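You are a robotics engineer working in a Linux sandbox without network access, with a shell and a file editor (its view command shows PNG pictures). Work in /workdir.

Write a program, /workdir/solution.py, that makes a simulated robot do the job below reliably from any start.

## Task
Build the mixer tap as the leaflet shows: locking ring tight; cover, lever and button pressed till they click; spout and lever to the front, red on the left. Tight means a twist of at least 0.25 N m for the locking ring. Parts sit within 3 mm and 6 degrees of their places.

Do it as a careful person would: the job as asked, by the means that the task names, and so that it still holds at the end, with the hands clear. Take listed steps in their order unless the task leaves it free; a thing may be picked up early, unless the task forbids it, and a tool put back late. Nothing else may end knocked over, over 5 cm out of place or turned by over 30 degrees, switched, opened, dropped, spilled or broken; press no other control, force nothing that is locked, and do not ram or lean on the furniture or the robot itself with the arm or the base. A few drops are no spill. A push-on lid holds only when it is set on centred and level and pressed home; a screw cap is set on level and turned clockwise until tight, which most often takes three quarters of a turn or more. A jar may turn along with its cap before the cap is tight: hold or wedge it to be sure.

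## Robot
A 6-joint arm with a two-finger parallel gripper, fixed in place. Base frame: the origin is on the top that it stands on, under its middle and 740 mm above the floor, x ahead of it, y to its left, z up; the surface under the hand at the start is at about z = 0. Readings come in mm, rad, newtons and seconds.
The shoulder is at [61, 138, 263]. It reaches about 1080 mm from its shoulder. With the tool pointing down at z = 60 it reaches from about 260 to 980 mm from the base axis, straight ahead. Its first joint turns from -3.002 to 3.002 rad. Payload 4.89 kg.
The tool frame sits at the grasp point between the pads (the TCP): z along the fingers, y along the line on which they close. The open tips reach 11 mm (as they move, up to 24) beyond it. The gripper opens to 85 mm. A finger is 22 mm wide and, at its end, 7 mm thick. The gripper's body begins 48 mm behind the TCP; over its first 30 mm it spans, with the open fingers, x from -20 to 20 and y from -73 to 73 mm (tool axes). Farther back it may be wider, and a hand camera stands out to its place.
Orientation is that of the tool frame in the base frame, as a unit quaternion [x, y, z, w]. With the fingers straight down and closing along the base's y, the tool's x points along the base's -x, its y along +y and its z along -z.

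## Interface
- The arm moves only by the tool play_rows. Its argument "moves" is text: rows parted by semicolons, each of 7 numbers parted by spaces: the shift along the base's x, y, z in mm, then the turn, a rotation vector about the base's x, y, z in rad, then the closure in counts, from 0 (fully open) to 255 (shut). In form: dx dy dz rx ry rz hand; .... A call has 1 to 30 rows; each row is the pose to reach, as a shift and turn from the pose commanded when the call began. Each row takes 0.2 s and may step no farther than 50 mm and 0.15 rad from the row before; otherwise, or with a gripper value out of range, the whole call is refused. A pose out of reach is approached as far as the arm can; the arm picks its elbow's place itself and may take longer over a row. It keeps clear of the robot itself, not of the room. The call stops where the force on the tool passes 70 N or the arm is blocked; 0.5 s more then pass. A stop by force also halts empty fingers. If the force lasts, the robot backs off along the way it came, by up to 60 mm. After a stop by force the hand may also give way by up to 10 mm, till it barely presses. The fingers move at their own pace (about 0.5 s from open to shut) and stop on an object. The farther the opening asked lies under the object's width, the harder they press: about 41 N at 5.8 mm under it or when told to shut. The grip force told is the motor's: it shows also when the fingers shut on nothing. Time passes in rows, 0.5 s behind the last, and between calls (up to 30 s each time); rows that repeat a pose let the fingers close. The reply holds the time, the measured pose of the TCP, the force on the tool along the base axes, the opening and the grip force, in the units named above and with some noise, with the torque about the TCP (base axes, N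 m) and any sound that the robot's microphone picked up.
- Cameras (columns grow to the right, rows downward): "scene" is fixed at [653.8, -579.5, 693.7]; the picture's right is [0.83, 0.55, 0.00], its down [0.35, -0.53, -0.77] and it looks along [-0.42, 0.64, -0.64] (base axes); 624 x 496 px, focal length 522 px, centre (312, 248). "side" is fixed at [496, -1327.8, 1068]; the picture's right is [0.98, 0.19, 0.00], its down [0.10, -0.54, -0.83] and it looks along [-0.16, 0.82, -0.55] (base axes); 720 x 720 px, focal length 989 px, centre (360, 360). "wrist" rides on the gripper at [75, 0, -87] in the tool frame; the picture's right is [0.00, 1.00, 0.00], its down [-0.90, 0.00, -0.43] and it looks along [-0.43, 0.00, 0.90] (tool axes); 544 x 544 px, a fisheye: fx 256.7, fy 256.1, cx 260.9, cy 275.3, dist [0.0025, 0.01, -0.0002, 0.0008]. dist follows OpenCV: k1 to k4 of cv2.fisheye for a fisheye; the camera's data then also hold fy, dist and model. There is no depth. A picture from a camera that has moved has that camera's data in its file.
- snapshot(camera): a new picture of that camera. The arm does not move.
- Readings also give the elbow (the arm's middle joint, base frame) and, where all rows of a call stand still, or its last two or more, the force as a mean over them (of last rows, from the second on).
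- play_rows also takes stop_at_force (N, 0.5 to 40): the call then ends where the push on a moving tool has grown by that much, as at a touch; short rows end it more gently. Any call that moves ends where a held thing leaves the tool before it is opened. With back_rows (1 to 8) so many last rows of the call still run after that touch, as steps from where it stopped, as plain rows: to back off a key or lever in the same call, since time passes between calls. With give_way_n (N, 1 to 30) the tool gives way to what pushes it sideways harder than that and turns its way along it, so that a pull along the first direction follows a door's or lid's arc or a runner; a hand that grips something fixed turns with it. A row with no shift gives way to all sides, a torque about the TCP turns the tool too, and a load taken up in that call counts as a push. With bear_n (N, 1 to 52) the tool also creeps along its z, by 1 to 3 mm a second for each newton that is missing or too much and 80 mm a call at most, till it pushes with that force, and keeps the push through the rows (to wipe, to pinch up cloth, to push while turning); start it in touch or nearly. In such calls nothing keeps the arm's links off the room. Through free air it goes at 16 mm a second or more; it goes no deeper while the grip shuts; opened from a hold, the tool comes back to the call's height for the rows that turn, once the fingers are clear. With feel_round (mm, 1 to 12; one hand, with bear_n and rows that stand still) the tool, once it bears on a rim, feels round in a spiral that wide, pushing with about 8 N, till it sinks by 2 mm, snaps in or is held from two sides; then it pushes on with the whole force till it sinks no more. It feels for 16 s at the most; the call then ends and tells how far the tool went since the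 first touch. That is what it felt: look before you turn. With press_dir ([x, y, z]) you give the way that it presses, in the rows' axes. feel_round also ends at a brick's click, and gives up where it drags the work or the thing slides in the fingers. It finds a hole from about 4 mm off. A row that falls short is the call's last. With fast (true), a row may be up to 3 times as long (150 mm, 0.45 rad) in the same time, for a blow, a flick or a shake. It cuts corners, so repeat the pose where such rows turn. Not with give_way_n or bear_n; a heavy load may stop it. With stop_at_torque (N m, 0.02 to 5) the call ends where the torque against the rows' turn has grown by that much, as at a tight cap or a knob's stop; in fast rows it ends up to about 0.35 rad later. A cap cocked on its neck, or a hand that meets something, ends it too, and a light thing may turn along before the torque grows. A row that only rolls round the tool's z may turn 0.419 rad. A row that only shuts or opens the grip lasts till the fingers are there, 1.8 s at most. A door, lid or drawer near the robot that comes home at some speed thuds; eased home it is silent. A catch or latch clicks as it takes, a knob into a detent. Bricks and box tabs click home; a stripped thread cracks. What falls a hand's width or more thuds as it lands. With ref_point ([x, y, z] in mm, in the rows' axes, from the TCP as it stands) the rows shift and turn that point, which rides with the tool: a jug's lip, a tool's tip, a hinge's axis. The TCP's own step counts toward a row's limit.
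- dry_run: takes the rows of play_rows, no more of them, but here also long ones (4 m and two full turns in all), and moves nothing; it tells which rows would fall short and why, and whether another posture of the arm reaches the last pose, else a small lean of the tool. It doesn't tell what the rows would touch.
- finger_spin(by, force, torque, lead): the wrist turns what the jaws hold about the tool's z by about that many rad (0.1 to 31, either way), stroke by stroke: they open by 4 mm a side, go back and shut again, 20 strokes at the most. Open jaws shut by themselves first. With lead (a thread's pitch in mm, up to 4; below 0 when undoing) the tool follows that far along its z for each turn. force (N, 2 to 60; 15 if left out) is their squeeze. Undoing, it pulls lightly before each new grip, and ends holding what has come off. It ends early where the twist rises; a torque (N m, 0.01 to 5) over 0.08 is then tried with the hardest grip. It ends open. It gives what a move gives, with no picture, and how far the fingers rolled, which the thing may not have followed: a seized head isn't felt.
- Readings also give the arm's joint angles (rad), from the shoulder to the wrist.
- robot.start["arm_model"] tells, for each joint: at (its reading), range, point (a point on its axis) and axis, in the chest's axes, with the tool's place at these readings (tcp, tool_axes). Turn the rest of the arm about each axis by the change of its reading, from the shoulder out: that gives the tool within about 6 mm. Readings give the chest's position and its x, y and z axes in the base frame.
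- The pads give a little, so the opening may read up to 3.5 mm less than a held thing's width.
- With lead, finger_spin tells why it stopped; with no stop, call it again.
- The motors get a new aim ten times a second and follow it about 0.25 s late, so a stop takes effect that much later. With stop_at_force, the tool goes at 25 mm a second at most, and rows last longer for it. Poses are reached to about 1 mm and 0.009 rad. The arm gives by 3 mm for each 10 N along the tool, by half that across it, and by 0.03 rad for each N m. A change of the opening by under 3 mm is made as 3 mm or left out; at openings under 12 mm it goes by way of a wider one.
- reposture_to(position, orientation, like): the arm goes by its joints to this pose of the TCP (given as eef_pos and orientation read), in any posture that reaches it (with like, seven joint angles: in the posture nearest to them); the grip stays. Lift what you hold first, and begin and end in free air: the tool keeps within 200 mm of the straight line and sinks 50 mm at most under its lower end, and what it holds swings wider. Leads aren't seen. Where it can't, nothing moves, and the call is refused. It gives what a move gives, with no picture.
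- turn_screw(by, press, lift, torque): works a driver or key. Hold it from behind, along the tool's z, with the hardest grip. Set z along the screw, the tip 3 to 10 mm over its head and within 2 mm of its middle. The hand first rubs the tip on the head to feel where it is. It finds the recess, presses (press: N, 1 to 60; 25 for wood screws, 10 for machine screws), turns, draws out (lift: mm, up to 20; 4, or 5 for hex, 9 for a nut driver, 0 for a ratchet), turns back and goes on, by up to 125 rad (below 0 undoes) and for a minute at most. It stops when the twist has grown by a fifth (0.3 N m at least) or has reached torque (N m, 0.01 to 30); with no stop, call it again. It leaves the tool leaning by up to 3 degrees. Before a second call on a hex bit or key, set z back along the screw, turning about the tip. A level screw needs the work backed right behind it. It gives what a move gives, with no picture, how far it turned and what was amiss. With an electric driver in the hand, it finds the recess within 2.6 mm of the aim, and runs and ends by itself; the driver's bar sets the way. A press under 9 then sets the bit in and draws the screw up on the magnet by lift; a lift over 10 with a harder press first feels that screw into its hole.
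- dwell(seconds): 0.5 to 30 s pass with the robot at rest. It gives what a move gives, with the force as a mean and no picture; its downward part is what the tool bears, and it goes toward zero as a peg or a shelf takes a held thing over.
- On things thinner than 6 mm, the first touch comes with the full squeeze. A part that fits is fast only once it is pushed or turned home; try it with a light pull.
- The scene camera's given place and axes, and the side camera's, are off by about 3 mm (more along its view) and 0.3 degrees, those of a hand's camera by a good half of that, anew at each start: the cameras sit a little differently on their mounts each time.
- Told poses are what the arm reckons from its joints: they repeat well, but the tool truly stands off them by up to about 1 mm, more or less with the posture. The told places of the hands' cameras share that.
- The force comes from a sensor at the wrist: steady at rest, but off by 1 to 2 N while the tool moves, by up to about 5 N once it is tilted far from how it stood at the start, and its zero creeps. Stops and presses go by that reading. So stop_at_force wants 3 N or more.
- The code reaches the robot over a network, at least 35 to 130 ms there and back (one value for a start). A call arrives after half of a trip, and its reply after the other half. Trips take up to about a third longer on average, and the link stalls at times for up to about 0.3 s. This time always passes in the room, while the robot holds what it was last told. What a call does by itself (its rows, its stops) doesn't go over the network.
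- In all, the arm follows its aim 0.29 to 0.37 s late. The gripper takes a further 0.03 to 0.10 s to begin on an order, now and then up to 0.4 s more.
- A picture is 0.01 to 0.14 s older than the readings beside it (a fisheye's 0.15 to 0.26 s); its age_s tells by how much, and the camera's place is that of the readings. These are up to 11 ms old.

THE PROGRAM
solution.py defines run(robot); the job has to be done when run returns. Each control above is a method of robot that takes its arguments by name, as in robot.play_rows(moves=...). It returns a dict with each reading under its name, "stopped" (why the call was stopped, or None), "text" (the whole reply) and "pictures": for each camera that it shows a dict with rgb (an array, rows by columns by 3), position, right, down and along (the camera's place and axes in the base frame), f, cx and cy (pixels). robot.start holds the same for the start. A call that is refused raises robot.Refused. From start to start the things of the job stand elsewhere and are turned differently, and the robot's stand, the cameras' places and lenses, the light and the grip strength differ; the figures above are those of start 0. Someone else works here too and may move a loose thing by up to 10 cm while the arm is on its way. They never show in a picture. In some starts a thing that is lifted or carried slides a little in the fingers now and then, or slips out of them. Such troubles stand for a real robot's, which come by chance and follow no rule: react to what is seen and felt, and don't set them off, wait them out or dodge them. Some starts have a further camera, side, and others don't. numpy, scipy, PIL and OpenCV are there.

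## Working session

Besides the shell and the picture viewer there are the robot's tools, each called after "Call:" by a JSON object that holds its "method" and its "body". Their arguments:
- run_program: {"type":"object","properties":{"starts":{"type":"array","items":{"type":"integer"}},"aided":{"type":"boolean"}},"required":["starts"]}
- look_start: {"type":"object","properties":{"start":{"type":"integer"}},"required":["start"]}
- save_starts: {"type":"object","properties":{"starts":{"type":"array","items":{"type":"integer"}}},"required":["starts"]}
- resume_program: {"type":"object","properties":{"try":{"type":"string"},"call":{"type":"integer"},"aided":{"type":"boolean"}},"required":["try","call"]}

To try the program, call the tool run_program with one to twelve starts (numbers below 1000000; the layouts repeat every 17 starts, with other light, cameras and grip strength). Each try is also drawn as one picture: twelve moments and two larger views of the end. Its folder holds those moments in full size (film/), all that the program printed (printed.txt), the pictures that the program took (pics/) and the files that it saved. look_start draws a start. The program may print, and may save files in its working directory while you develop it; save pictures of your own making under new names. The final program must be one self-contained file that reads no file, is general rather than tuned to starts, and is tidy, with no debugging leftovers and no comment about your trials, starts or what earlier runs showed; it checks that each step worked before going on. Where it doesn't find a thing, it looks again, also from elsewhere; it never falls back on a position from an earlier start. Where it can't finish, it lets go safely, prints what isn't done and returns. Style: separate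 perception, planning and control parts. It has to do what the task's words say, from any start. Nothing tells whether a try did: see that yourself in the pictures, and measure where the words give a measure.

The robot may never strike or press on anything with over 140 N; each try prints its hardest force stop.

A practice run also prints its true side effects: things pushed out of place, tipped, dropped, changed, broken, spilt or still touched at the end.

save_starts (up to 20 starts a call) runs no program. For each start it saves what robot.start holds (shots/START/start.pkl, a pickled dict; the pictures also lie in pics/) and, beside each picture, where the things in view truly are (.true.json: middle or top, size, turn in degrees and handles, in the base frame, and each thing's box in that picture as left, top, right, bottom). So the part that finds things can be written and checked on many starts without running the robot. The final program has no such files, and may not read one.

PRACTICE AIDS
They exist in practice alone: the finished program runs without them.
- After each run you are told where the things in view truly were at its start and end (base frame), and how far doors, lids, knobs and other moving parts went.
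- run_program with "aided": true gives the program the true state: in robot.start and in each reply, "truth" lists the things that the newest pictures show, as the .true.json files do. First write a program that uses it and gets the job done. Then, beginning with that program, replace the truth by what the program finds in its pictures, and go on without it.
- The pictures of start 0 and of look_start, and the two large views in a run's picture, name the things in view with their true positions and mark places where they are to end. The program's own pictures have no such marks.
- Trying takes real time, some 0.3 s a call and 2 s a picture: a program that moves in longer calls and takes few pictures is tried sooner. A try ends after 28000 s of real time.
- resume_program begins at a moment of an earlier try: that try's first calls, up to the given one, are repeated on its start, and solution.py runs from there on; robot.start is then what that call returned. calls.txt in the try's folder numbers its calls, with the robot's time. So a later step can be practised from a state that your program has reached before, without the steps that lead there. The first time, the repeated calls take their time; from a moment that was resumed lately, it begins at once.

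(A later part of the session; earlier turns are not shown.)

Call:
{"method": "run_program", "body": {"starts": [0,1,2,3,4,6,7,8,9,10,15,16], "aided": true}}

```text
start 0: the program ran to its end; ended at 63 s after 79 calls; force stops 0; side effects: none; picture: runs/012_start0/film.png
truly, at the start (base frame, mm): slip ring middle [-10.0, 345.0, 19.0], turned -57.0 degrees; swivel spout middle [127.0, 284.0, 35.0], turned -57.0 degrees; ceramic cartridge middle [121.0, 391.0, 44.0], turned -152.0 degrees; locking ring middle [457.0, 9.0, 21.0], turned -79.0 degrees; dome cover middle [388.0, -81.0, 23.0], turned -77.0 degrees; tap lever middle [584.0, -108.0, 30.0], turned 29.0 degrees; index button middle [526.0, -187.0, 16.0], turned 54.0 degrees; leaflet middle [417.0, 368.0, 133.0], turned -46.0 degrees; tap body middle [319.0, 149.0, 53.0], turned -45.0 degrees; lever board middle [513.0, -60.0, 11.0], turned -45.0 degrees
truly, at the end (base frame, mm): slip ring middle [-10.0, 345.0, 19.0], turned -57.0 degrees; swivel spout middle [127.0, 284.0, 35.0], turned -57.0 degrees; ceramic cartridge middle [121.0, 391.0, 44.0], turned -152.0 degrees; locking ring middle [457.0, 9.0, 21.0], turned -79.0 degrees; dome cover middle [388.0, -81.0, 23.0], turned -77.0 degrees; tap lever middle [584.0, -108.0, 30.0], turned 29.0 degrees; index button middle [526.0, -187.0, 16.0], turned 54.0 degrees; lever board middle [513.0, -60.0, 11.0], turned -45.0 degrees; tap body middle [319.0, 149.0, 53.0], turned -45.0 degrees
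SHORT survey time_s: 21.1
eef_pos: [240.1, 272.9, 290.3]
orientation: [-0.481, 0.877, -0.002, 0.0]
wrist_force: [-0.3, -0.1, 0.8]
moment: [0.01, -0.05, 0.0]
grip_width: 85.2
gripper_force: 0.2
joint angles: [0.569, -0.424, 0.0, 2.3, 1.876, 1.576, -0.435]
elbow: [-90.8, -88.1, 650.0]
out of reach, approached as far as the arm can: row 6 (row 6: the arm would meet the robot's body; short by 12.0 mm and 0.017 rad)
joints allow a turn about the tool's z of: [3.491, -2.618]
chest position: [-0.2, 0.0, 263.0]
chest axes: [[1.0, 0.0001, 0.0], [-0.0001, 1.0, 0.0], [0.0, 0.0, 1.0]]

start 1: the program ran to its end; ended at 103 s after 78 calls; force stops 0; side effects: none; picture: runs/012_start1/film.png
truly, at the start (base frame, mm): slip ring middle [214.0, 236.0, 19.0], turned -79.0 degrees; swivel spout middle [318.0, 128.0, 35.0], turned -79.0 degrees; ceramic cartridge middle [383.0, 235.0, 44.0], turned -178.0 degrees; locking ring middle [211.0, -307.0, 21.0], turned 67.0 degrees; dome cover middle [242.0, -429.0, 23.0], turned -97.0 degrees; tap lever middle [366.0, -468.0, 30.0], turned -54.0 degrees; index button middle [241.0, -507.0, 16.0], turned -102.0 degrees; leaflet middle [561.0, -82.0, 133.0], turned -90.0 degrees; tap body middle [331.0, -120.0, 53.0], turned -90.0 degrees; spout board middle [285.0, 183.0, 19.0], turned -79.0 degrees
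truly, at the end (base frame, mm): slip ring middle [214.0, 236.0, 19.0], turned -79.0 degrees; swivel spout middle [318.0, 128.0, 35.0], turned -79.0 degrees; ceramic cartridge middle [383.0, 235.0, 44.0], turned -178.0 degrees; locking ring middle [211.0, -307.0, 21.0], turned 67.0 degrees; dome cover middle [242.0, -429.0, 23.0], turned -97.0 degrees; tap lever middle [366.0, -468.0, 30.0], turned -54.0 degrees; index button middle [241.0, -507.0, 16.0], turned -102.0 degrees; lever board middle [303.0, -425.0, 11.0], turned -97.0 degrees; tap body middle [331.0, -120.0, 53.0], turned -90.0 degrees
slip ring [214. 236.   0.] r 282 ['oooooooooooo']

start 2: the program ran to its end; ended at 108 s after 93 calls; force stops 0; side effects: none; picture: runs/012_start2/film.png
truly, at the start (base frame, mm): slip ring middle [227.0, 401.0, 19.0], turned -88.0 degrees; swivel spout middle [315.0, 280.0, 35.0], turned -88.0 degrees; ceramic cartridge middle [313.0, 342.0, 44.0], turned -160.0 degrees; locking ring middle [326.0, -96.0, 21.0], turned 51.0 degrees; dome cover middle [422.0, -276.0, 23.0], turned -34.0 degrees; tap lever middle [368.0, -178.0, 30.0], turned 93.0 degrees; index button middle [253.0, -308.0, 16.0], turned -6.0 degrees; leaflet middle [561.0, 84.0, 133.0], turned -92.0 degrees; tap body middle [331.0, 80.0, 53.0], turned -90.0 degrees; spout board middle [289.0, 339.0, 19.0], turned -88.0 degrees
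truly, at the end (base frame, mm): slip ring middle [227.0, 401.0, 19.0], turned -88.0 degrees; swivel spout middle [315.0, 280.0, 35.0], turned -88.0 degrees; ceramic cartridge middle [313.0, 342.0, 44.0], turned -160.0 degrees; locking ring middle [326.0, -96.0, 21.0], turned 51.0 degrees; dome cover middle [422.0, -276.0, 23.0], turned -34.0 degrees; tap lever middle [301.0, -176.0, 19.0], turned 92.0 degrees; index button middle [253.0, -308.0, 16.0], turned -6.0 degrees; lever board middle [320.0, -205.0, 11.0], turned -90.0 degrees; tap body middle [331.0, 80.0, 53.0], turned -90.0 degrees
locking ring [326. -96.   0.] r 283 ['oooooooooooo']
tap lever [ 328. -180.    0.] r 323 ['oooooooooooo']
MOVED tap lever [368.0, -178.0, 30.0] {'name': 'tap lever', 'centre': [307.0, -176.0, 19.0], 'size': [40.0, 120.0, 43.0], 'yaw': 92.0, 'tilt': 24, 'foot_top_z': [-25.0, 63.0]}
MOVED index button [307.0, -176.0, 19.0] {'name': 'tap lever', 'centre': [301.0, -176.0, 19.0], 'size': [40.0, 120.0, 43.0], 'yaw': 92.0, 'tilt': 24, 'foot_top_z': [-25.0, 63.0]}

start 3: the program ran to its end; ended at 86 s after 84 calls; force stops 0; side effects: none; picture: runs/012_start3/film.png
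truly, at the start (base frame, mm): slip ring middle [-10.0, 363.0, 19.0], turned -54.0 degrees; swivel spout middle [130.0, 310.0, 35.0], turned -54.0 degrees; ceramic cartridge middle [107.0, 387.0, 44.0], turned 105.0 degrees; locking ring middle [452.0, 57.0, 21.0], turned -39.0 degrees; dome cover middle [400.0, -72.0, 23.0], turned -169.0 degrees; tap lever middle [575.0, -20.0, 30.0], turned 82.0 degrees; index button middle [395.0, 34.0, 16.0], turned -10.0 degrees; leaflet middle [440.0, 341.0, 133.0], turned -45.0 degrees; spout board middle [77.0, 345.0, 19.0], turned -54.0 degrees; tap body middle [283.0, 184.0, 53.0], turned -45.0 degrees
truly, at the end (base frame, mm): slip ring middle [-10.0, 363.0, 19.0], turned -54.0 degrees; swivel spout middle [130.0, 310.0, 35.0], turned -54.0 degrees; ceramic cartridge middle [107.0, 387.0, 44.0], turned 105.0 degrees; locking ring middle [452.0, 57.0, 21.0], turned -39.0 degrees; dome cover middle [400.0, -72.0, 23.0], turned -169.0 degrees; tap lever middle [575.0, -20.0, 30.0], turned 82.0 degrees; index button middle [395.0, 34.0, 16.0], turned -10.0 degrees; lever board middle [477.0, -25.0, 11.0], turned -45.0 degrees; tap body middle [283.0, 184.0, 53.0], turned -45.0 degrees; leaflet middle [440.0, 341.0, 133.0], turned -45.0 degrees
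SHORT survey time_s: 22.5
eef_pos: [237.3, 269.4, 290.3]
orientation: [-0.539, 0.842, -0.003, 0.001]
wrist_force: [0.2, 0.2, 0.4]
moment: [-0.02, 0.02, 0.0]
grip_width: 85.3
gripper_force: 0.1
joint angles: [0.564, -0.44, 0.0, 2.309, 1.871, 1.576, -0.574]
elbow: [-96.8, -90.9, 648.1]
out of reach, approached as far as the arm can: row 6 (row 6: the arm would meet the robot's body; short by 15.0 mm and 0.017 rad)
joints allow a turn about the tool's z of: [3.491, -2.443]
chest position: [-0.0, -0.1, 263.1]
chest axes: [[1.0, 0.0, 0.0], [0.0, 1.0, 0.0], [0.0, 0.0, 1.0]]

start 4: the program ran to its end; ended at 81 s after 214 calls; force stops 0; side effects: none; picture: runs/012_start4/film.png
truly, at the start (base frame, mm): slip ring middle [3.0, 315.0, 19.0], turned -58.0 degrees; swivel spout middle [139.0, 252.0, 35.0], turned -58.0 degrees; ceramic cartridge middle [86.0, 418.0, 44.0], turned 39.0 degrees; locking ring middle [468.0, -17.0, 21.0], turned -162.0 degrees; dome cover middle [520.0, -137.0, 23.0], turned 43.0 degrees; tap lever middle [637.0, -101.0, 30.0], turned 100.0 degrees; index button middle [385.0, -54.0, 16.0], turned -103.0 degrees; spout board middle [88.0, 291.0, 19.0], turned -58.0 degrees; leaflet middle [468.0, 313.0, 133.0], turned -44.0 degrees; tap body middle [319.0, 149.0, 53.0], turned -45.0 degrees
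truly, at the end (base frame, mm): slip ring middle [3.0, 315.0, 19.0], turned -58.0 degrees; swivel spout middle [139.0, 252.0, 35.0], turned -58.0 degrees; ceramic cartridge middle [86.0, 418.0, 44.0], turned 39.0 degrees; locking ring middle [468.0, -17.0, 21.0], turned -162.0 degrees; dome cover middle [520.0, -137.0, 23.0], turned 43.0 degrees; tap lever middle [637.0, -101.0, 30.0], turned 100.0 degrees; index button middle [385.0, -54.0, 16.0], turned -103.0 degrees; lever board middle [501.0, -69.0, 11.0], turned -50.0 degrees; tap body middle [319.0, 149.0, 53.0], turned -45.0 degrees; leaflet middle [468.0, 313.0, 133.0], turned -44.0 degrees
SHORT survey time_s: 21.6
eef_pos: [240.8, 273.1, 289.7]
orientation: [-0.482, 0.876, -0.003, 0.001]
wrist_force: [0.8, -0.1, 0.2]
moment: [0.01, 0.12, 0.0]
grip_width: 85.1
gripper_force: 0.0
joint angles: [0.569, -0.422, 0.0, 2.3, 1.88, 1.576, -0.435]
elbow: [-90.0, -88.2, 651.0]
out of reach, approached as far as the arm can: row 6 (row 6: the arm would meet the robot's body; short by 12.0 mm and 0.017 rad)
joints allow a turn about the tool's z of: [3.491, -2.618]
chest position: [0.0, -0.2, 262.9]
chest axes: [[1.0, 0.0001, 0.0], [-0.0001, 1.0, 0.0], [0.0, 0.0, 1.0]]
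slip ring [  3. 315.   0.] r 320 ['............', '............', '............', '............', '............']
swivel spout [182. 279.   0.] r 305 ['............', '............', '............', '...ooo......', '.........ooo']
index button [385. -54.   0.] r 329 ['oooooooooooo']

start 6: the program ran to its end; ended at 98 s after 126 calls; force stops 0; side effects: none; picture: runs/012_start6/film.png
truly, at the start (base frame, mm): slip ring middle [848.0, -214.0, 19.0], turned -168.0 degrees; swivel spout middle [744.0, -322.0, 35.0], turned -167.0 degrees; ceramic cartridge middle [820.0, -290.0, 44.0], turned -68.0 degrees; locking ring middle [304.0, -221.0, 21.0], turned -137.0 degrees; dome cover middle [257.0, -389.0, 23.0], turned -74.0 degrees; tap lever middle [134.0, -322.0, 30.0], turned -23.0 degrees; index button middle [238.0, -214.0, 16.0], turned 77.0 degrees; leaflet middle [479.0, -558.0, 133.0], turned -180.0 degrees; lever board middle [195.0, -320.0, 11.0], turned -180.0 degrees; tap body middle [480.0, -330.0, 53.0], turned -180.0 degrees
truly, at the end (base frame, mm): slip ring middle [848.0, -214.0, 19.0], turned -168.0 degrees; swivel spout middle [744.0, -322.0, 35.0], turned -167.0 degrees; ceramic cartridge middle [820.0, -290.0, 44.0], turned -68.0 degrees; locking ring middle [304.0, -221.0, 21.0], turned -137.0 degrees; dome cover middle [257.0, -389.0, 23.0], turned -74.0 degrees; tap lever middle [134.0, -322.0, 30.0], turned -23.0 degrees; index button middle [238.0, -214.0, 16.0], turned 77.0 degrees; lever board middle [195.0, -320.0, 11.0], turned -180.0 degrees; tap body middle [480.0, -330.0, 53.0], turned -180.0 degrees; leaflet middle [479.0, -558.0, 133.0], turned -180.0 degrees
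locking ring [ 304. -221.    0.] r 329 ['ooooooooooo.']
tap lever [ 150. -285.    0.] r 299 ['ooo.ooooo...']
index button [ 238. -214.    0.] r 278 ['............', '....ooo.....', 'oooo........']

start 7: the program ran to its end; ended at 102 s after 110 calls; force stops 0; side effects: none; picture: runs/012_start7/film.png
truly, at the start (base frame, mm): slip ring middle [223.0, 462.0, 19.0], turned -113.0 degrees; swivel spout middle [251.0, 315.0, 35.0], turned -113.0 degrees; ceramic cartridge middle [356.0, 343.0, 44.0], turned -36.0 degrees; locking ring middle [354.0, -147.0, 21.0], turned -86.0 degrees; dome cover middle [234.0, -233.0, 23.0], turned 69.0 degrees; tap lever middle [364.0, -296.0, 30.0], turned 88.0 degrees; index button middle [299.0, -171.0, 16.0], turned 160.0 degrees; leaflet middle [558.0, 38.0, 133.0], turned -92.0 degrees; tap body middle [331.0, 80.0, 53.0], turned -90.0 degrees; spout board middle [253.0, 379.0, 19.0], turned -113.0 degrees
truly, at the end (base frame, mm): slip ring middle [223.0, 462.0, 19.0], turned -113.0 degrees; swivel spout middle [251.0, 315.0, 35.0], turned -113.0 degrees; ceramic cartridge middle [356.0, 343.0, 44.0], turned -36.0 degrees; locking ring middle [354.0, -147.0, 21.0], turned -86.0 degrees; dome cover middle [234.0, -233.0, 23.0], turned 69.0 degrees; tap lever middle [364.0, -296.0, 30.0], turned 88.0 degrees; index button middle [299.0, -171.0, 16.0], turned 160.0 degrees; lever board middle [304.0, -244.0, 11.0], turned -95.0 degrees; tap body middle [331.0, 80.0, 53.0], turned -90.0 degrees; leaflet middle [558.0, 38.0, 133.0], turned -92.0 degrees
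locking ring [ 354. -147.    0.] r 329 ['oooooooooooo']
dome cover [ 234. -233.    0.] r 291 ['oooooooooooo']
index button [ 299. -171.    0.] r 294 ['oooooooooooo']

start 8: the program ran to its end; ended at 95 s after 120 calls; force stops 0; side effects: none; picture: runs/012_start8/film.png
truly, at the start (base frame, mm): slip ring middle [832.0, -216.0, 19.0], turned 167.0 degrees; swivel spout middle [692.0, -269.0, 35.0], turned 167.0 degrees; ceramic cartridge middle [845.0, -301.0, 44.0], turned 88.0 degrees; locking ring middle [148.0, -252.0, 21.0], turned -10.0 degrees; dome cover middle [236.0, -256.0, 23.0], turned 20.0 degrees; tap lever middle [118.0, -347.0, 30.0], turned 97.0 degrees; index button middle [210.0, -323.0, 16.0], turned -116.0 degrees; lever board middle [198.0, -284.0, 11.0], turned -176.0 degrees; tap body middle [480.0, -330.0, 53.0], turned -180.0 degrees; leaflet middle [449.0, -536.0, 133.0], turned -177.0 degrees
truly, at the end (base frame, mm): slip ring middle [832.0, -216.0, 19.0], turned 167.0 degrees; swivel spout middle [692.0, -269.0, 35.0], turned 167.0 degrees; ceramic cartridge middle [845.0, -301.0, 44.0], turned 88.0 degrees; locking ring middle [148.0, -252.0, 21.0], turned -10.0 degrees; dome cover middle [236.0, -256.0, 23.0], turned 20.0 degrees; tap lever middle [118.0, -347.0, 30.0], turned 97.0 degrees; index button middle [210.0, -323.0, 16.0], turned -116.0 degrees; lever board middle [198.0, -284.0, 11.0], turned -176.0 degrees; tap body middle [480.0, -330.0, 53.0], turned -180.0 degrees; leaflet middle [449.0, -536.0, 133.0], turned -177.0 degrees
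locking ring [ 148. -252.    0.] r 267 ['............', '.....oooo...', 'oo..........']
dome cover [ 236. -256.    0.] r 311 ['oooooooooooo']

start 9: the program crashed; ended at 1 s after 3 calls; force stops 0; side effects: none; picture: runs/012_start9/film.png
truly, at the start (base frame, mm): slip ring middle [231.0, 856.0, 19.0], turned -104.0 degrees; swivel spout middle [281.0, 714.0, 35.0], turned -104.0 degrees; ceramic cartridge middle [227.0, 794.0, 44.0], turned -13.0 degrees; locking ring middle [389.0, 302.0, 21.0], turned 99.0 degrees; dome cover middle [397.0, 90.0, 23.0], turned 17.0 degrees; tap lever middle [316.0, 103.0, 30.0], turned -2.0 degrees; index button middle [405.0, 180.0, 16.0], turned 143.0 degrees; leaflet middle [554.0, 481.0, 133.0], turned -89.0 degrees; lever board middle [309.0, 200.0, 11.0], turned -92.0 degrees
truly, at the end (base frame, mm): slip ring middle [231.0, 856.0, 19.0], turned -104.0 degrees; swivel spout middle [281.0, 714.0, 35.0], turned -104.0 degrees; ceramic cartridge middle [227.0, 794.0, 44.0], turned -13.0 degrees; locking ring middle [389.0, 302.0, 21.0], turned 99.0 degrees; dome cover middle [397.0, 90.0, 23.0], turned 17.0 degrees; tap lever middle [316.0, 103.0, 30.0], turned -2.0 degrees; index button middle [405.0, 180.0, 16.0], turned 143.0 degrees; leaflet middle [554.0, 481.0, 133.0], turned -89.0 degrees; lever board middle [309.0, 200.0, 11.0], turned -92.0 degrees
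Traceback (most recent call last):
  File "solution.py", line 237, in run
    c,f=frame('tap body',22.5)
        ~~~~~^^^^^^^^^^^^^^^^^
  File "solution.py", line 233, in frame
    t=T[n];f=np.radians(t['yaw']-90)
      ~^^^
KeyError: 'tap body'

start 10: the program ran to its end; ended at 99 s after 77 calls; force stops 0; side effects: none; picture: runs/012_start10/film.png
truly, at the start (base frame, mm): slip ring middle [240.0, 418.0, 19.0], turned -104.0 degrees; swivel spout middle [291.0, 277.0, 35.0], turned -104.0 degrees; ceramic cartridge middle [357.0, 343.0, 44.0], turned 136.0 degrees; locking ring middle [322.0, -113.0, 21.0], turned 3.0 degrees; dome cover middle [407.0, -217.0, 23.0], turned 0.0 degrees; tap lever middle [379.0, -324.0, 30.0], turned 58.0 degrees; index button middle [321.0, -234.0, 16.0], turned 152.0 degrees; lever board middle [299.0, -200.0, 11.0], turned -93.0 degrees; leaflet middle [551.0, 83.0, 133.0], turned -90.0 degrees; tap body middle [331.0, 80.0, 53.0], turned -90.0 degrees
truly, at the end (base frame, mm): slip ring middle [240.0, 418.0, 19.0], turned -104.0 degrees; swivel spout middle [291.0, 277.0, 35.0], turned -104.0 degrees; ceramic cartridge middle [357.0, 343.0, 44.0], turned 136.0 degrees; locking ring middle [322.0, -113.0, 21.0], turned 3.0 degrees; dome cover middle [407.0, -217.0, 23.0], turned 0.0 degrees; tap lever middle [379.0, -324.0, 30.0], turned 58.0 degrees; index button middle [321.0, -234.0, 16.0], turned 152.0 degrees; lever board middle [299.0, -200.0, 11.0], turned -93.0 degrees; tap body middle [331.0, 80.0, 53.0], turned -90.0 degrees; leaflet middle [551.0, 83.0, 133.0], turned -90.0 degrees
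locking ring [ 322. -113.    0.] r 285 ['oooooooooooo']

start 15: the program ran to its end; ended at 89 s after 145 calls; force stops 0; side effects: none; picture: runs/012_start15/film.png
truly, at the start (base frame, mm): slip ring middle [253.0, 525.0, 19.0], turned -89.0 degrees; swivel spout middle [339.0, 402.0, 35.0], turned -89.0 degrees; ceramic cartridge middle [291.0, 463.0, 44.0], turned 71.0 degrees; locking ring middle [236.0, -90.0, 21.0], turned -143.0 degrees; dome cover middle [364.0, -104.0, 23.0], turned -178.0 degrees; tap lever middle [373.0, -197.0, 30.0], turned 98.0 degrees; index button middle [429.0, -93.0, 16.0], turned -135.0 degrees; spout board middle [315.0, 461.0, 19.0], turned -89.0 degrees; tap body middle [331.0, 180.0, 53.0], turned -90.0 degrees
truly, at the end (base frame, mm): slip ring middle [253.0, 525.0, 19.0], turned -89.0 degrees; swivel spout middle [339.0, 402.0, 35.0], turned -89.0 degrees; ceramic cartridge middle [291.0, 463.0, 44.0], turned 71.0 degrees; locking ring middle [236.0, -90.0, 21.0], turned -143.0 degrees; dome cover middle [364.0, -104.0, 23.0], turned -178.0 degrees; tap lever middle [373.0, -197.0, 30.0], turned 98.0 degrees; index button middle [429.0, -93.0, 16.0], turned -135.0 degrees; lever board middle [320.0, -105.0, 11.0], turned -90.0 degrees; tap body middle [331.0, 180.0, 53.0], turned -90.0 degrees; leaflet middle [558.0, 186.0, 133.0], turned -92.0 degrees
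locking ring [236. -90.   0.] r 198 ['............', '............', '............', '......ooo...', 'ooo.........']
dome cover [ 364. -104.    0.] r 321 ['oooooooooooo']

start 16: the program ran to its end; ended at 94 s after 146 calls; force stops 0; side effects: none; picture: runs/012_start16/film.png
truly, at the start (base frame, mm): slip ring middle [226.0, 396.0, 19.0], turned -83.0 degrees; swivel spout middle [323.0, 282.0, 35.0], turned -83.0 degrees; ceramic cartridge middle [372.0, 405.0, 44.0], turned 92.0 degrees; locking ring middle [234.0, -193.0, 21.0], turned 112.0 degrees; dome cover middle [234.0, -311.0, 23.0], turned 151.0 degrees; tap lever middle [372.0, -240.0, 30.0], turned 111.0 degrees; index button middle [319.0, -108.0, 16.0], turned -101.0 degrees; leaflet middle [551.0, 63.0, 133.0], turned -91.0 degrees; tap body middle [331.0, 80.0, 53.0], turned -90.0 degrees
truly, at the end (base frame, mm): slip ring middle [226.0, 396.0, 19.0], turned -83.0 degrees; swivel spout middle [323.0, 282.0, 35.0], turned -83.0 degrees; ceramic cartridge middle [372.0, 405.0, 44.0], turned 92.0 degrees; locking ring middle [234.0, -193.0, 21.0], turned 112.0 degrees; dome cover middle [234.0, -311.0, 23.0], turned 151.0 degrees; tap lever middle [372.0, -240.0, 30.0], turned 111.0 degrees; index button middle [319.0, -108.0, 16.0], turned -101.0 degrees; lever board middle [314.0, -210.0, 11.0], turned -90.0 degrees; tap body middle [331.0, 80.0, 53.0], turned -90.0 degrees; leaflet middle [551.0, 63.0, 133.0], turned -91.0 degrees
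locking ring [ 234. -193.    0.] r 260 ['............', '....ooooo...', 'ooo........o']
index button [ 319. -108.    0.] r 281 ['............', '.....ooooo..', '..........oo']
```

```bash
cd /workdir; ls runs | tail -13; ls runs/$(ls runs | tail -1)
```

```text
011_start5
012_start0
012_start1
012_start10
012_start15
012_start16
012_start2
012_start3
012_start4
012_start6
012_start7
012_start8
012_start9
calls.txt
film
film.png
pics
printed.txt
solution.py
```

```bash
cd /workdir; ls; ls src dev runs; cat src/a_head.py src/d_route.py src/f_arm.py
```

```text
dev
pics
runs
shots
solution.py
src
start0
dev:
base.py
base2.py
cam.py
fit.py
g1.py
g2.py
g3.py
g4.py
m5.npy
mont.py

runs:
002_start5
003_start5
004_start5
005_start5
006_start5
007_start5
008_start5
009_start5
010_start5
011_start5
012_start0
012_start1
012_start10
012_start15
012_start16
012_start2
012_start3
012_start4
012_start6
012_start7
012_start8
012_start9

src:
a_head.py
d_route.py
f_arm.py
"""Builds the mixer tap: slip ring, spout, cartridge, locking ring, cover, lever, button.

The file has four parts: the shapes of the things, perception (pictures to poses),
planning (poses to routes and grasps) and control (the arm, and the job's steps).
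Lengths are in mm, angles in rad. A pose is a 4 x 4 matrix in the base frame.
"""
from dataclasses import dataclass, field

import cv2
import numpy as np
from scipy.ndimage import maximum_filter
from scipy.spatial.transform import Rotation

UP = np.array([0.0, 0.0, 1.0])
DEG = np.pi / 180


def wrap(angle):
    return (angle + np.pi) % (2 * np.pi) - np.pi


def turn(vector):
    return Rotation.from_rotvec(vector).as_matrix()


def turn_between(start, end):
    """Rotation vector, in base axes, that takes one pose's axes to another's."""
    return Rotation.from_matrix(end[:3, :3] @ start[:3, :3].T).as_rotvec()


def pose_of(place=(0, 0, 0), axes=np.eye(3)):
    pose = np.eye(4)
    pose[:3, :3], pose[:3, 3] = axes, place
    return pose


def upright(place, yaw=0.0):
    return pose_of(place, turn(UP * yaw))


def shifted(pose, shift):
    return pose_of(pose[:3, 3] + shift, pose[:3, :3])


def at_height(pose, z):
    return shifted(pose, UP * (z - pose[2, 3]))


def apply(pose, points):
    return np.asarray(points, float) @ pose[:3, :3].T + pose[:3, 3]


def heading(pose):
    return np.arctan2(pose[1, 0], pose[0, 0])


def tilt_of(pose):
    return np.arccos(np.clip(pose[2, 2], -1, 1))


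def unit(angle):
    return np.array([np.cos(angle), np.sin(angle), 0.0])


def tool_pose(place, yaw, lean=0.0):
    """Fingers down, tool x towards yaw, then leant about the line on which they close."""
    return pose_of(place, turn(UP * yaw) @ np.diag([1.0, -1.0, -1.0]) @ turn([0, lean, 0]))


def tip_reach(opening):
    """How far the fingertips stand beyond the TCP at this opening."""
    return 24.3 - 57 * (1 - np.sqrt(1 - (opening / 114 - 0.098) ** 2))


# ------------------------------------------------------------------ planning: routes

FIRST_AXIS = np.array([60.0, 0.0])
WRIST_OFFSET = 131.0
ROLL_LIMIT = 2.95
INNER_RADIUS = 290.0


def radius_of(place):
    return np.linalg.norm(np.asarray(place)[:2] - FIRST_AXIS)


def neutral_yaw(place):
    """The tool's heading at this place when the wrist's roll is in the middle of its range."""
    x, y = np.asarray(place)[:2] - FIRST_AXIS
    return np.arctan2(y, x) - np.arcsin(min(1.0, WRIST_OFFSET / np.hypot(x, y))) + np.pi


def split_tool(pose):
    """The wrist's roll and the remaining lean (a rotation vector in tool axes) of a tool pose."""
    x, y, z, w = Rotation.from_matrix(pose[:3, :3] @ np.diag([1.0, -1.0, -1.0])).as_quat()
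    yaw = 2 * np.arctan2(z, w)
    lean = Rotation.from_matrix(tool_pose((0, 0, 0), yaw)[:3, :3].T @ pose[:3, :3]).as_rotvec()
    return wrap(neutral_yaw(pose[:3, 3]) - yaw), lean


def route(start, goal, height):
    """Waypoints: up to the height, across (round the robot, within the wrist's range), down."""
    first = at_height(start, max(start[2, 3], height))
    last = at_height(goal, max(goal[2, 3], height))
    (roll0, lean0), (roll1, lean1) = split_tool(first), split_tool(last)
    a, b = first[:3, 3], last[:3, 3]
    count = int(np.ceil(max(np.linalg.norm(b - a) / 90, abs(roll1 - roll0) / 0.5, 1)))
    points = [first]
    for share in np.arange(1, count) / count:
        place = a + (b - a) * share
        inner = min(INNER_RADIUS, radius_of(a) + 300 * share, radius_of(b) + 300 * (1 - share))
        if radius_of(place) < inner:
            place[:2] = FIRST_AXIS + (place[:2] - FIRST_AXIS) * inner / radius_of(place)
        level = tool_pose(place, neutral_yaw(place) - roll0 - (roll1 - roll0) * share)
        points.append(level @ pose_of(axes=turn(lean0 + (lean1 - lean0) * share)))
    return points + [last, goal]


def blend(start, end, share):
    place = start[:3, 3] + (end[:3, 3] - start[:3, 3]) * share
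    return pose_of(place, turn(turn_between(start, end) * share) @ start[:3, :3])


def in_steps(start, waypoints, step, swing=0.13):
    """The waypoints cut into poses no more than step and swing apart."""
    poses = []
    for goal in waypoints:
        size = max(np.linalg.norm(goal[:3, 3] - start[:3, 3]) / step,
                   np.linalg.norm(turn_between(start, goal)) / swing)
        count = int(np.ceil(size - 1e-6))
        poses += [blend(start, goal, k / count) for k in range(1, count + 1)]
        start = goal
    return poses or [waypoints[-1]]


# ------------------------------------------------------------------ control: the arm

class Arm:
    """Absolute moves on top of play_rows; keeps track of the commanded pose."""

    def __init__(self, robot):
        self.robot = robot
        self.reading = robot.start
        self.pose = self.measured
        self.samples = 1
        self.closure = self.counts(self.width)
        self.clicks = 0

    @staticmethod
    def counts(opening):
        return int(round(np.interp(opening, [0, 17.9, 35.3, 52.1, 65.2, 85.1], [255, 200, 150, 100, 60, 0])))

    @property
    def measured(self):
        return pose_of(self.reading["eef_pos"], Rotation.from_quat(self.reading["orientation"]).as_matrix())

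    @property
    def width(self):
        return self.reading["grip_width"]

    @property
    def z(self):
        return self.reading["eef_pos"][2]

    def note(self, reply):
        self.reading = reply
        sounds = [line for line in reply["text"].splitlines() if line.startswith("heard")]
        self.clicks += any("snap" in line or "click" in line for line in sounds)
        return reply

    def adopt_measured(self):
        self.pose, self.samples = self.measured, 1

    def rows(self, poses):
        return "; ".join(
            "%.2f %.2f %.2f %.5f %.5f %.5f %d"
            % (*(pose[:3, 3] - self.pose[:3, 3]), *turn_between(self.pose, pose), self.closure)
            for pose in poses)

    def play(self, poses, loaded=False, **options):
        """Runs through the poses; False if the arm was stopped or fell short on the way."""
        for first in range(0, len(poses), 20):
            batch = poses[first:first + 20]
            reply = self.note(self.robot.play_rows(moves=self.rows(batch), **options))
            start, self.pose = self.pose, batch[-1]
            if reply["stopped"]:
                line = self.pose[:3, 3] - start[:3, 3]
                if "stop_at_force" in options and np.linalg.norm(line[:2]) < 0.05 * abs(line[2]):
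                    self.pose = at_height(self.pose, self.z)
                else:
                    self.adopt_measured()
                return False
            if "bear_n" in options or "give_way_n" in options:
                self.adopt_measured()
            elif not loaded:
                off = np.linalg.norm(self.measured[:3, 3] - self.pose[:3, 3])
                if off > 3 or np.linalg.norm(turn_between(self.pose, self.measured)) > 0.025:
                    self.adopt_measured()
                    return False
                self.samples = min(self.samples + 1, 8)
                self.pose = blend(self.pose, self.measured, 1 / self.samples)
        return True

    def move(self, goal, step=40.0, rest=0, **options):
        return self.play(in_steps(self.pose, [goal], step) + [goal] * rest, **options)

    def travel(self, goal, height, step=40.0, rest=1):
        return self.play(in_steps(self.pose, route(self.pose, goal, height), step) + [goal] * rest)

    def reaches(self, waypoints):
        return "every row is in reach" in self.robot.dry_run(moves=self.rows(waypoints))["text"]

    def set_opening(self, opening):
        self.closure = self.counts(opening)
        self.play([self.pose] * 2, loaded=True)

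    def picture(self, camera="wrist"):
        return self.robot.snapshot(camera=camera)["pictures"][camera]
```

```bash
cd /workdir; cat dev/cam.py dev/fit.py; sed -n '/^def run/,$p' solution.py
```

```text
import numpy as np, json, cv2, glob
from PIL import Image
def loadpic(f):
    d=json.load(open(f.replace('.png','.json')))
    d={k:(np.array(v) if isinstance(v,list) else v) for k,v in d.items()}
    d['rgb']=np.array(Image.open(f).convert('RGB'))
    return d
class Cam:
    def __init__(s,d):
        s.d=d; s.rgb=d['rgb']; s.p=np.array(d['position'],float)
        R=np.array([d['right'],d['down'],d['along']],float).T
        u,_,v=np.linalg.svd(R); s.R=u@v
        s.f=np.array([d['f'],d.get('fy',d['f'])]); s.c=np.array([d['cx'],d['cy']]); s.k=d.get('dist') if d.get('model')=='fisheye' else None
    def proj(s,P):
        q=(np.asarray(P,float)-s.p)@s.R
        if s.k is None: return q[...,:2]/q[...,2:]*s.f+s.c
        r=np.hypot(q[...,0],q[...,1])+1e-9; t=np.arctan2(r,q[...,2]); k=s.k;t2=t*t
        td=t*(1+t2*(k[0]+t2*(k[1]+t2*(k[2]+t2*k[3]))))
        return q[...,:2]*(td/r)[...,None]*s.f+s.c
    def ray(s,uv):
        m=(np.asarray(uv,float)-s.c)/s.f
        if s.k is None: q=np.concatenate([m,np.ones(m.shape[:-1]+(1,))],-1)
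        else:
            td=np.linalg.norm(m,axis=-1)+1e-12;t=td.copy();k=s.k
            for _ in range(6):
                t2=t*t;t=td/(1+t2*(k[0]+t2*(k[1]+t2*(k[2]+t2*k[3]))))
            q=np.concatenate([m*(np.sin(t)/td)[...,None],np.cos(t)[...,None]],-1)
        q=q@s.R.T
        return q/np.linalg.norm(q,axis=-1,keepdims=True)
    def hit(s,uv,z):
        r=s.ray(uv); return s.p+r*((z-s.p[2])/r[...,2])[...,None]
    def plane(s,o,ex,ey,half,res):
        g=np.arange(-half,half+1e-6,res)
        P=np.array(o)+g[None,:,None]*np.array(ex)+g[:,None,None]*np.array(ey)
        uv=s.proj(P).astype(np.float32)
        return cv2.remap(s.rgb,uv[...,0],uv[...,1],cv2.INTER_CUBIC)
    def top(s,x,y,z,half,res):
        return s.plane([x,y,z],[1,0,0],[0,-1,0],half,res)
def grid(im,half,res,step=10):
    im=im.copy();n=im.shape[0]
    for k in np.arange(-(half//step)*step,half+1,step):
        i=int(round((k+half)/res))
        if 0<=i<n:
            im[i,::4]=(0,255,255) if k else (255,0,255); im[::4,i]=(0,255,255) if k else (255,0,255)
            cv2.putText(im,str(int(k)),(i+2,12),0,0.4,(255,255,0),1);cv2.putText(im,str(int(-k)),(2,i-2),0,0.4,(255,255,0),1)
    return im
def tile(ims,cols,out):
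    h=max(i.shape[0] for i in ims);w=max(i.shape[1] for i in ims);rows=(len(ims)+cols-1)//cols
    o=np.zeros((rows*h,cols*w,3),np.uint8)
    for j,i in enumerate(ims): o[j//cols*h:j//cols*h+i.shape[0],j%cols*w:j%cols*w+i.shape[1]]=i
    Image.fromarray(o).save(out)
from cam import *
from scipy.optimize import least_squares
from scipy.spatial.transform import Rotation as Rot
import copy
def circle(x,y,z,r,n=60,a0=0,a1=2*np.pi):
    a=a0+(a1-a0)*(np.arange(n)+.5)/n
    return np.c_[x+r*np.cos(a),y+r*np.sin(a),np.full(n,z)],np.c_[-np.sin(a),np.cos(a),np.zeros(n)]
def seg(A,B,n=20):
    A,B=np.array(A,float),np.array(B,float);t=(np.arange(n)+.5)/n
    return A+t[:,None]*(B-A),np.tile((B-A)/np.linalg.norm(B-A),(n,1))
def cat(cs): return np.vstack([c[0] for c in cs]),np.vstack([c[1] for c in cs])
def corrected(c,m):
    d=copy.copy(c); d.p=c.p+c.R@m[:3]; d.R=c.R@Rot.from_rotvec(m[3:6]/100).as_matrix(); return d
def find(c,P,T,reach):
    if not hasattr(c,'F'): c.F=cv2.GaussianBlur(c.rgb.astype(np.float32),(0,0),0.6)
    u=c.proj(P);t=c.proj(P+T*0.3)-u;t/=np.linalg.norm(t,axis=1,keepdims=True);n=np.c_[t[:,1],-t[:,0]]
    s=np.arange(-reach-1,reach+1.01,0.25)
    pr=0
    for k in (-1,0,1):
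        q=(u[:,None]+s[None,:,None]*n[:,None]+k*t[:,None]).astype(np.float32)
        pr=pr+cv2.remap(c.F,q[...,0],q[...,1],cv2.INTER_CUBIC)/3
    g=np.linalg.norm(pr[:,4:]-pr[:,:-4],axis=2);s=s[2:-2]
    pk=(g[:,1:-1]>=g[:,:-2])&(g[:,1:-1]>g[:,2:])
    sc=np.sqrt(g[:,1:-1])*pk*np.exp(-0.5*(s[1:-1]/reach)**2)
    i=sc.argmax(1)+1;r=np.arange(len(i));a,b,d=g[r,i-1],g[r,i],g[r,i+1]
    off=s[i]+0.25*np.clip(0.5*(a-d)/(a-2*b+d-1e-9),-1,1)
    w=np.clip(b/12,0,1)*(sc.max(1)>0)*(b>3)
    return u+off[:,None]*n,n,w
def fit(cams,model,p0,sig,mount=None,reaches=(5,3,2,1.5,1.5),vis=None):
    free=mount is None
    p=np.r_[p0,np.zeros(6)] if free else np.array(p0,float);n=len(p0);pp=p.copy()
    sg=np.r_[sig,[2,2,2,.3,.3,.3]] if free else np.array(sig,float)
    for c in cams: c.F=cv2.GaussianBlur(c.rgb.astype(np.float32),(0,0),0.6)
    for reach in reaches:
        P,T=model(p[:n]);cs=[corrected(c,p[n:] if free else mount) for c in cams]
        E=[find(c,P,T,reach) for c in cs]
        def res(q):
            P,_=model(q[:n])
            r=np.concatenate([((corrected(c,q[n:] if free else mount).proj(P)-e)*nn).sum(1)*w for c,(e,nn,w) in zip(cams,E)])
            s=reach/4
            return np.r_[np.sign(r)*s*np.sqrt(np.log1p((r/s)**2)),(q-pp)/sg]
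        o=least_squares(res,p,max_nfev=15);p=o.x
    print('rms',np.sqrt(np.mean(o.fun**2)).round(3),'p',p.round(2))
    return p
def overlay(c,P,ctr,half=60,k=5):
    u=c.proj(P);u0=np.round(c.proj(np.array(ctr,float))).astype(int)-half
    M=np.array([[k,0,-k*u0[0]],[0,k,-k*u0[1]]],float)
    im=cv2.warpAffine(c.rgb,M,(2*half*k,2*half*k),flags=cv2.INTER_CUBIC)
    for q in (u-u0)*k:
        if np.all(np.abs(q)<5000): cv2.circle(im,(int(round(q[0])),int(round(q[1]))),1,(255,0,255),-1)
    return im
def run(robot):
    a=Arm(robot)
    T={t['name']:t for t in robot.start['truth']}
    log=[]
    def snap(tag,cam='wrist'):
        r=robot.snapshot(camera=cam)
        for t in r['truth']:
            if t['name'] in T and np.linalg.norm(np.subtract(t['centre'],T[t['name']]['centre']))>3: print('MOVED',tag,T[t['name']]['centre'],t)
            T[t['name']]=t
        p=r['pictures'][cam]
        log.append(dict(tag=tag,pic={k:(np.array(v) if k=='rgb' else v) for k,v in p.items()},truth=dict(T),w=a.width))
    def frame(n,off):
        t=T[n];f=np.radians(t['yaw']-90)
        return np.array(t['centre'])*[1,1,0]-unit(f)*off,f
    a.move(at_height(a.pose,350),rest=1)
    snap('scene','scene');snap('high')
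    c,f=frame('tap body',22.5)
    y0=neutral_yaw(c)
    a.travel(tool_pose(c-unit(y0)*40+UP*300,y0),350);snap('body_high')
    for dy,z in ((-1.6,150),(0,150),(1.6,150),(0.8,220)):
        if not a.travel(tool_pose(c+UP*z,y0+dy),150): print('SHORT',a.reading['text'])
        snap('body')
    for side,names in ((1,[('slip ring',0),('swivel spout',51),('ceramic cartridge',1.5)]),(-1,[('locking ring',0),('dome cover',0),('tap lever',40),('index button',0)])):
        m=c+unit(f)*50-unit(f+np.pi/2)*290*side
        y=neutral_yaw(m)
        if not a.travel(tool_pose(m-unit(y)*75+UP*290,y),290): print('SHORT survey',a.reading['text'])
        snap('survey%d'%side)
        for n,off in names:
            p,fy=frame(n,off)
            z={'ceramic cartridge':125,'swivel spout':115}.get(n,105)
            y=neutral_yaw(p)
            if radius_of(p)<330:
                out=[]
                for lean in (0,.2,-.2,.4,-.4):
                    s=''
                    for dy in np.arange(-2.75,2.8,.5):
                        g=tool_pose(p+UP*36,y+dy,lean)
                        s+='o' if a.reaches(route(a.pose,g,200)) else '.'
                    out.append(s)
                    if 'o' in s and lean in (0,-.2): break
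                print(n,p.round(),'r %.0f'%radius_of(p),out)
            done=0
            for dy in np.random.default_rng(int(abs(p[0]))).permutation(np.arange(-2.75,2.8,.5)):
                g=tool_pose(p+UP*z,y+dy)
                if a.reaches(route(a.pose,g,170)):
                    if not a.travel(g,170): print('SHORT',n,a.reading['text'])
                    snap(n);done+=1
                    if done==2: break
    import pickle
    for l in log: l['pic']['rgb']=cv2.imencode('.png',l['pic']['rgb'])[1].tobytes()
    pickle.dump(log,open('log.pkl','wb'))
```

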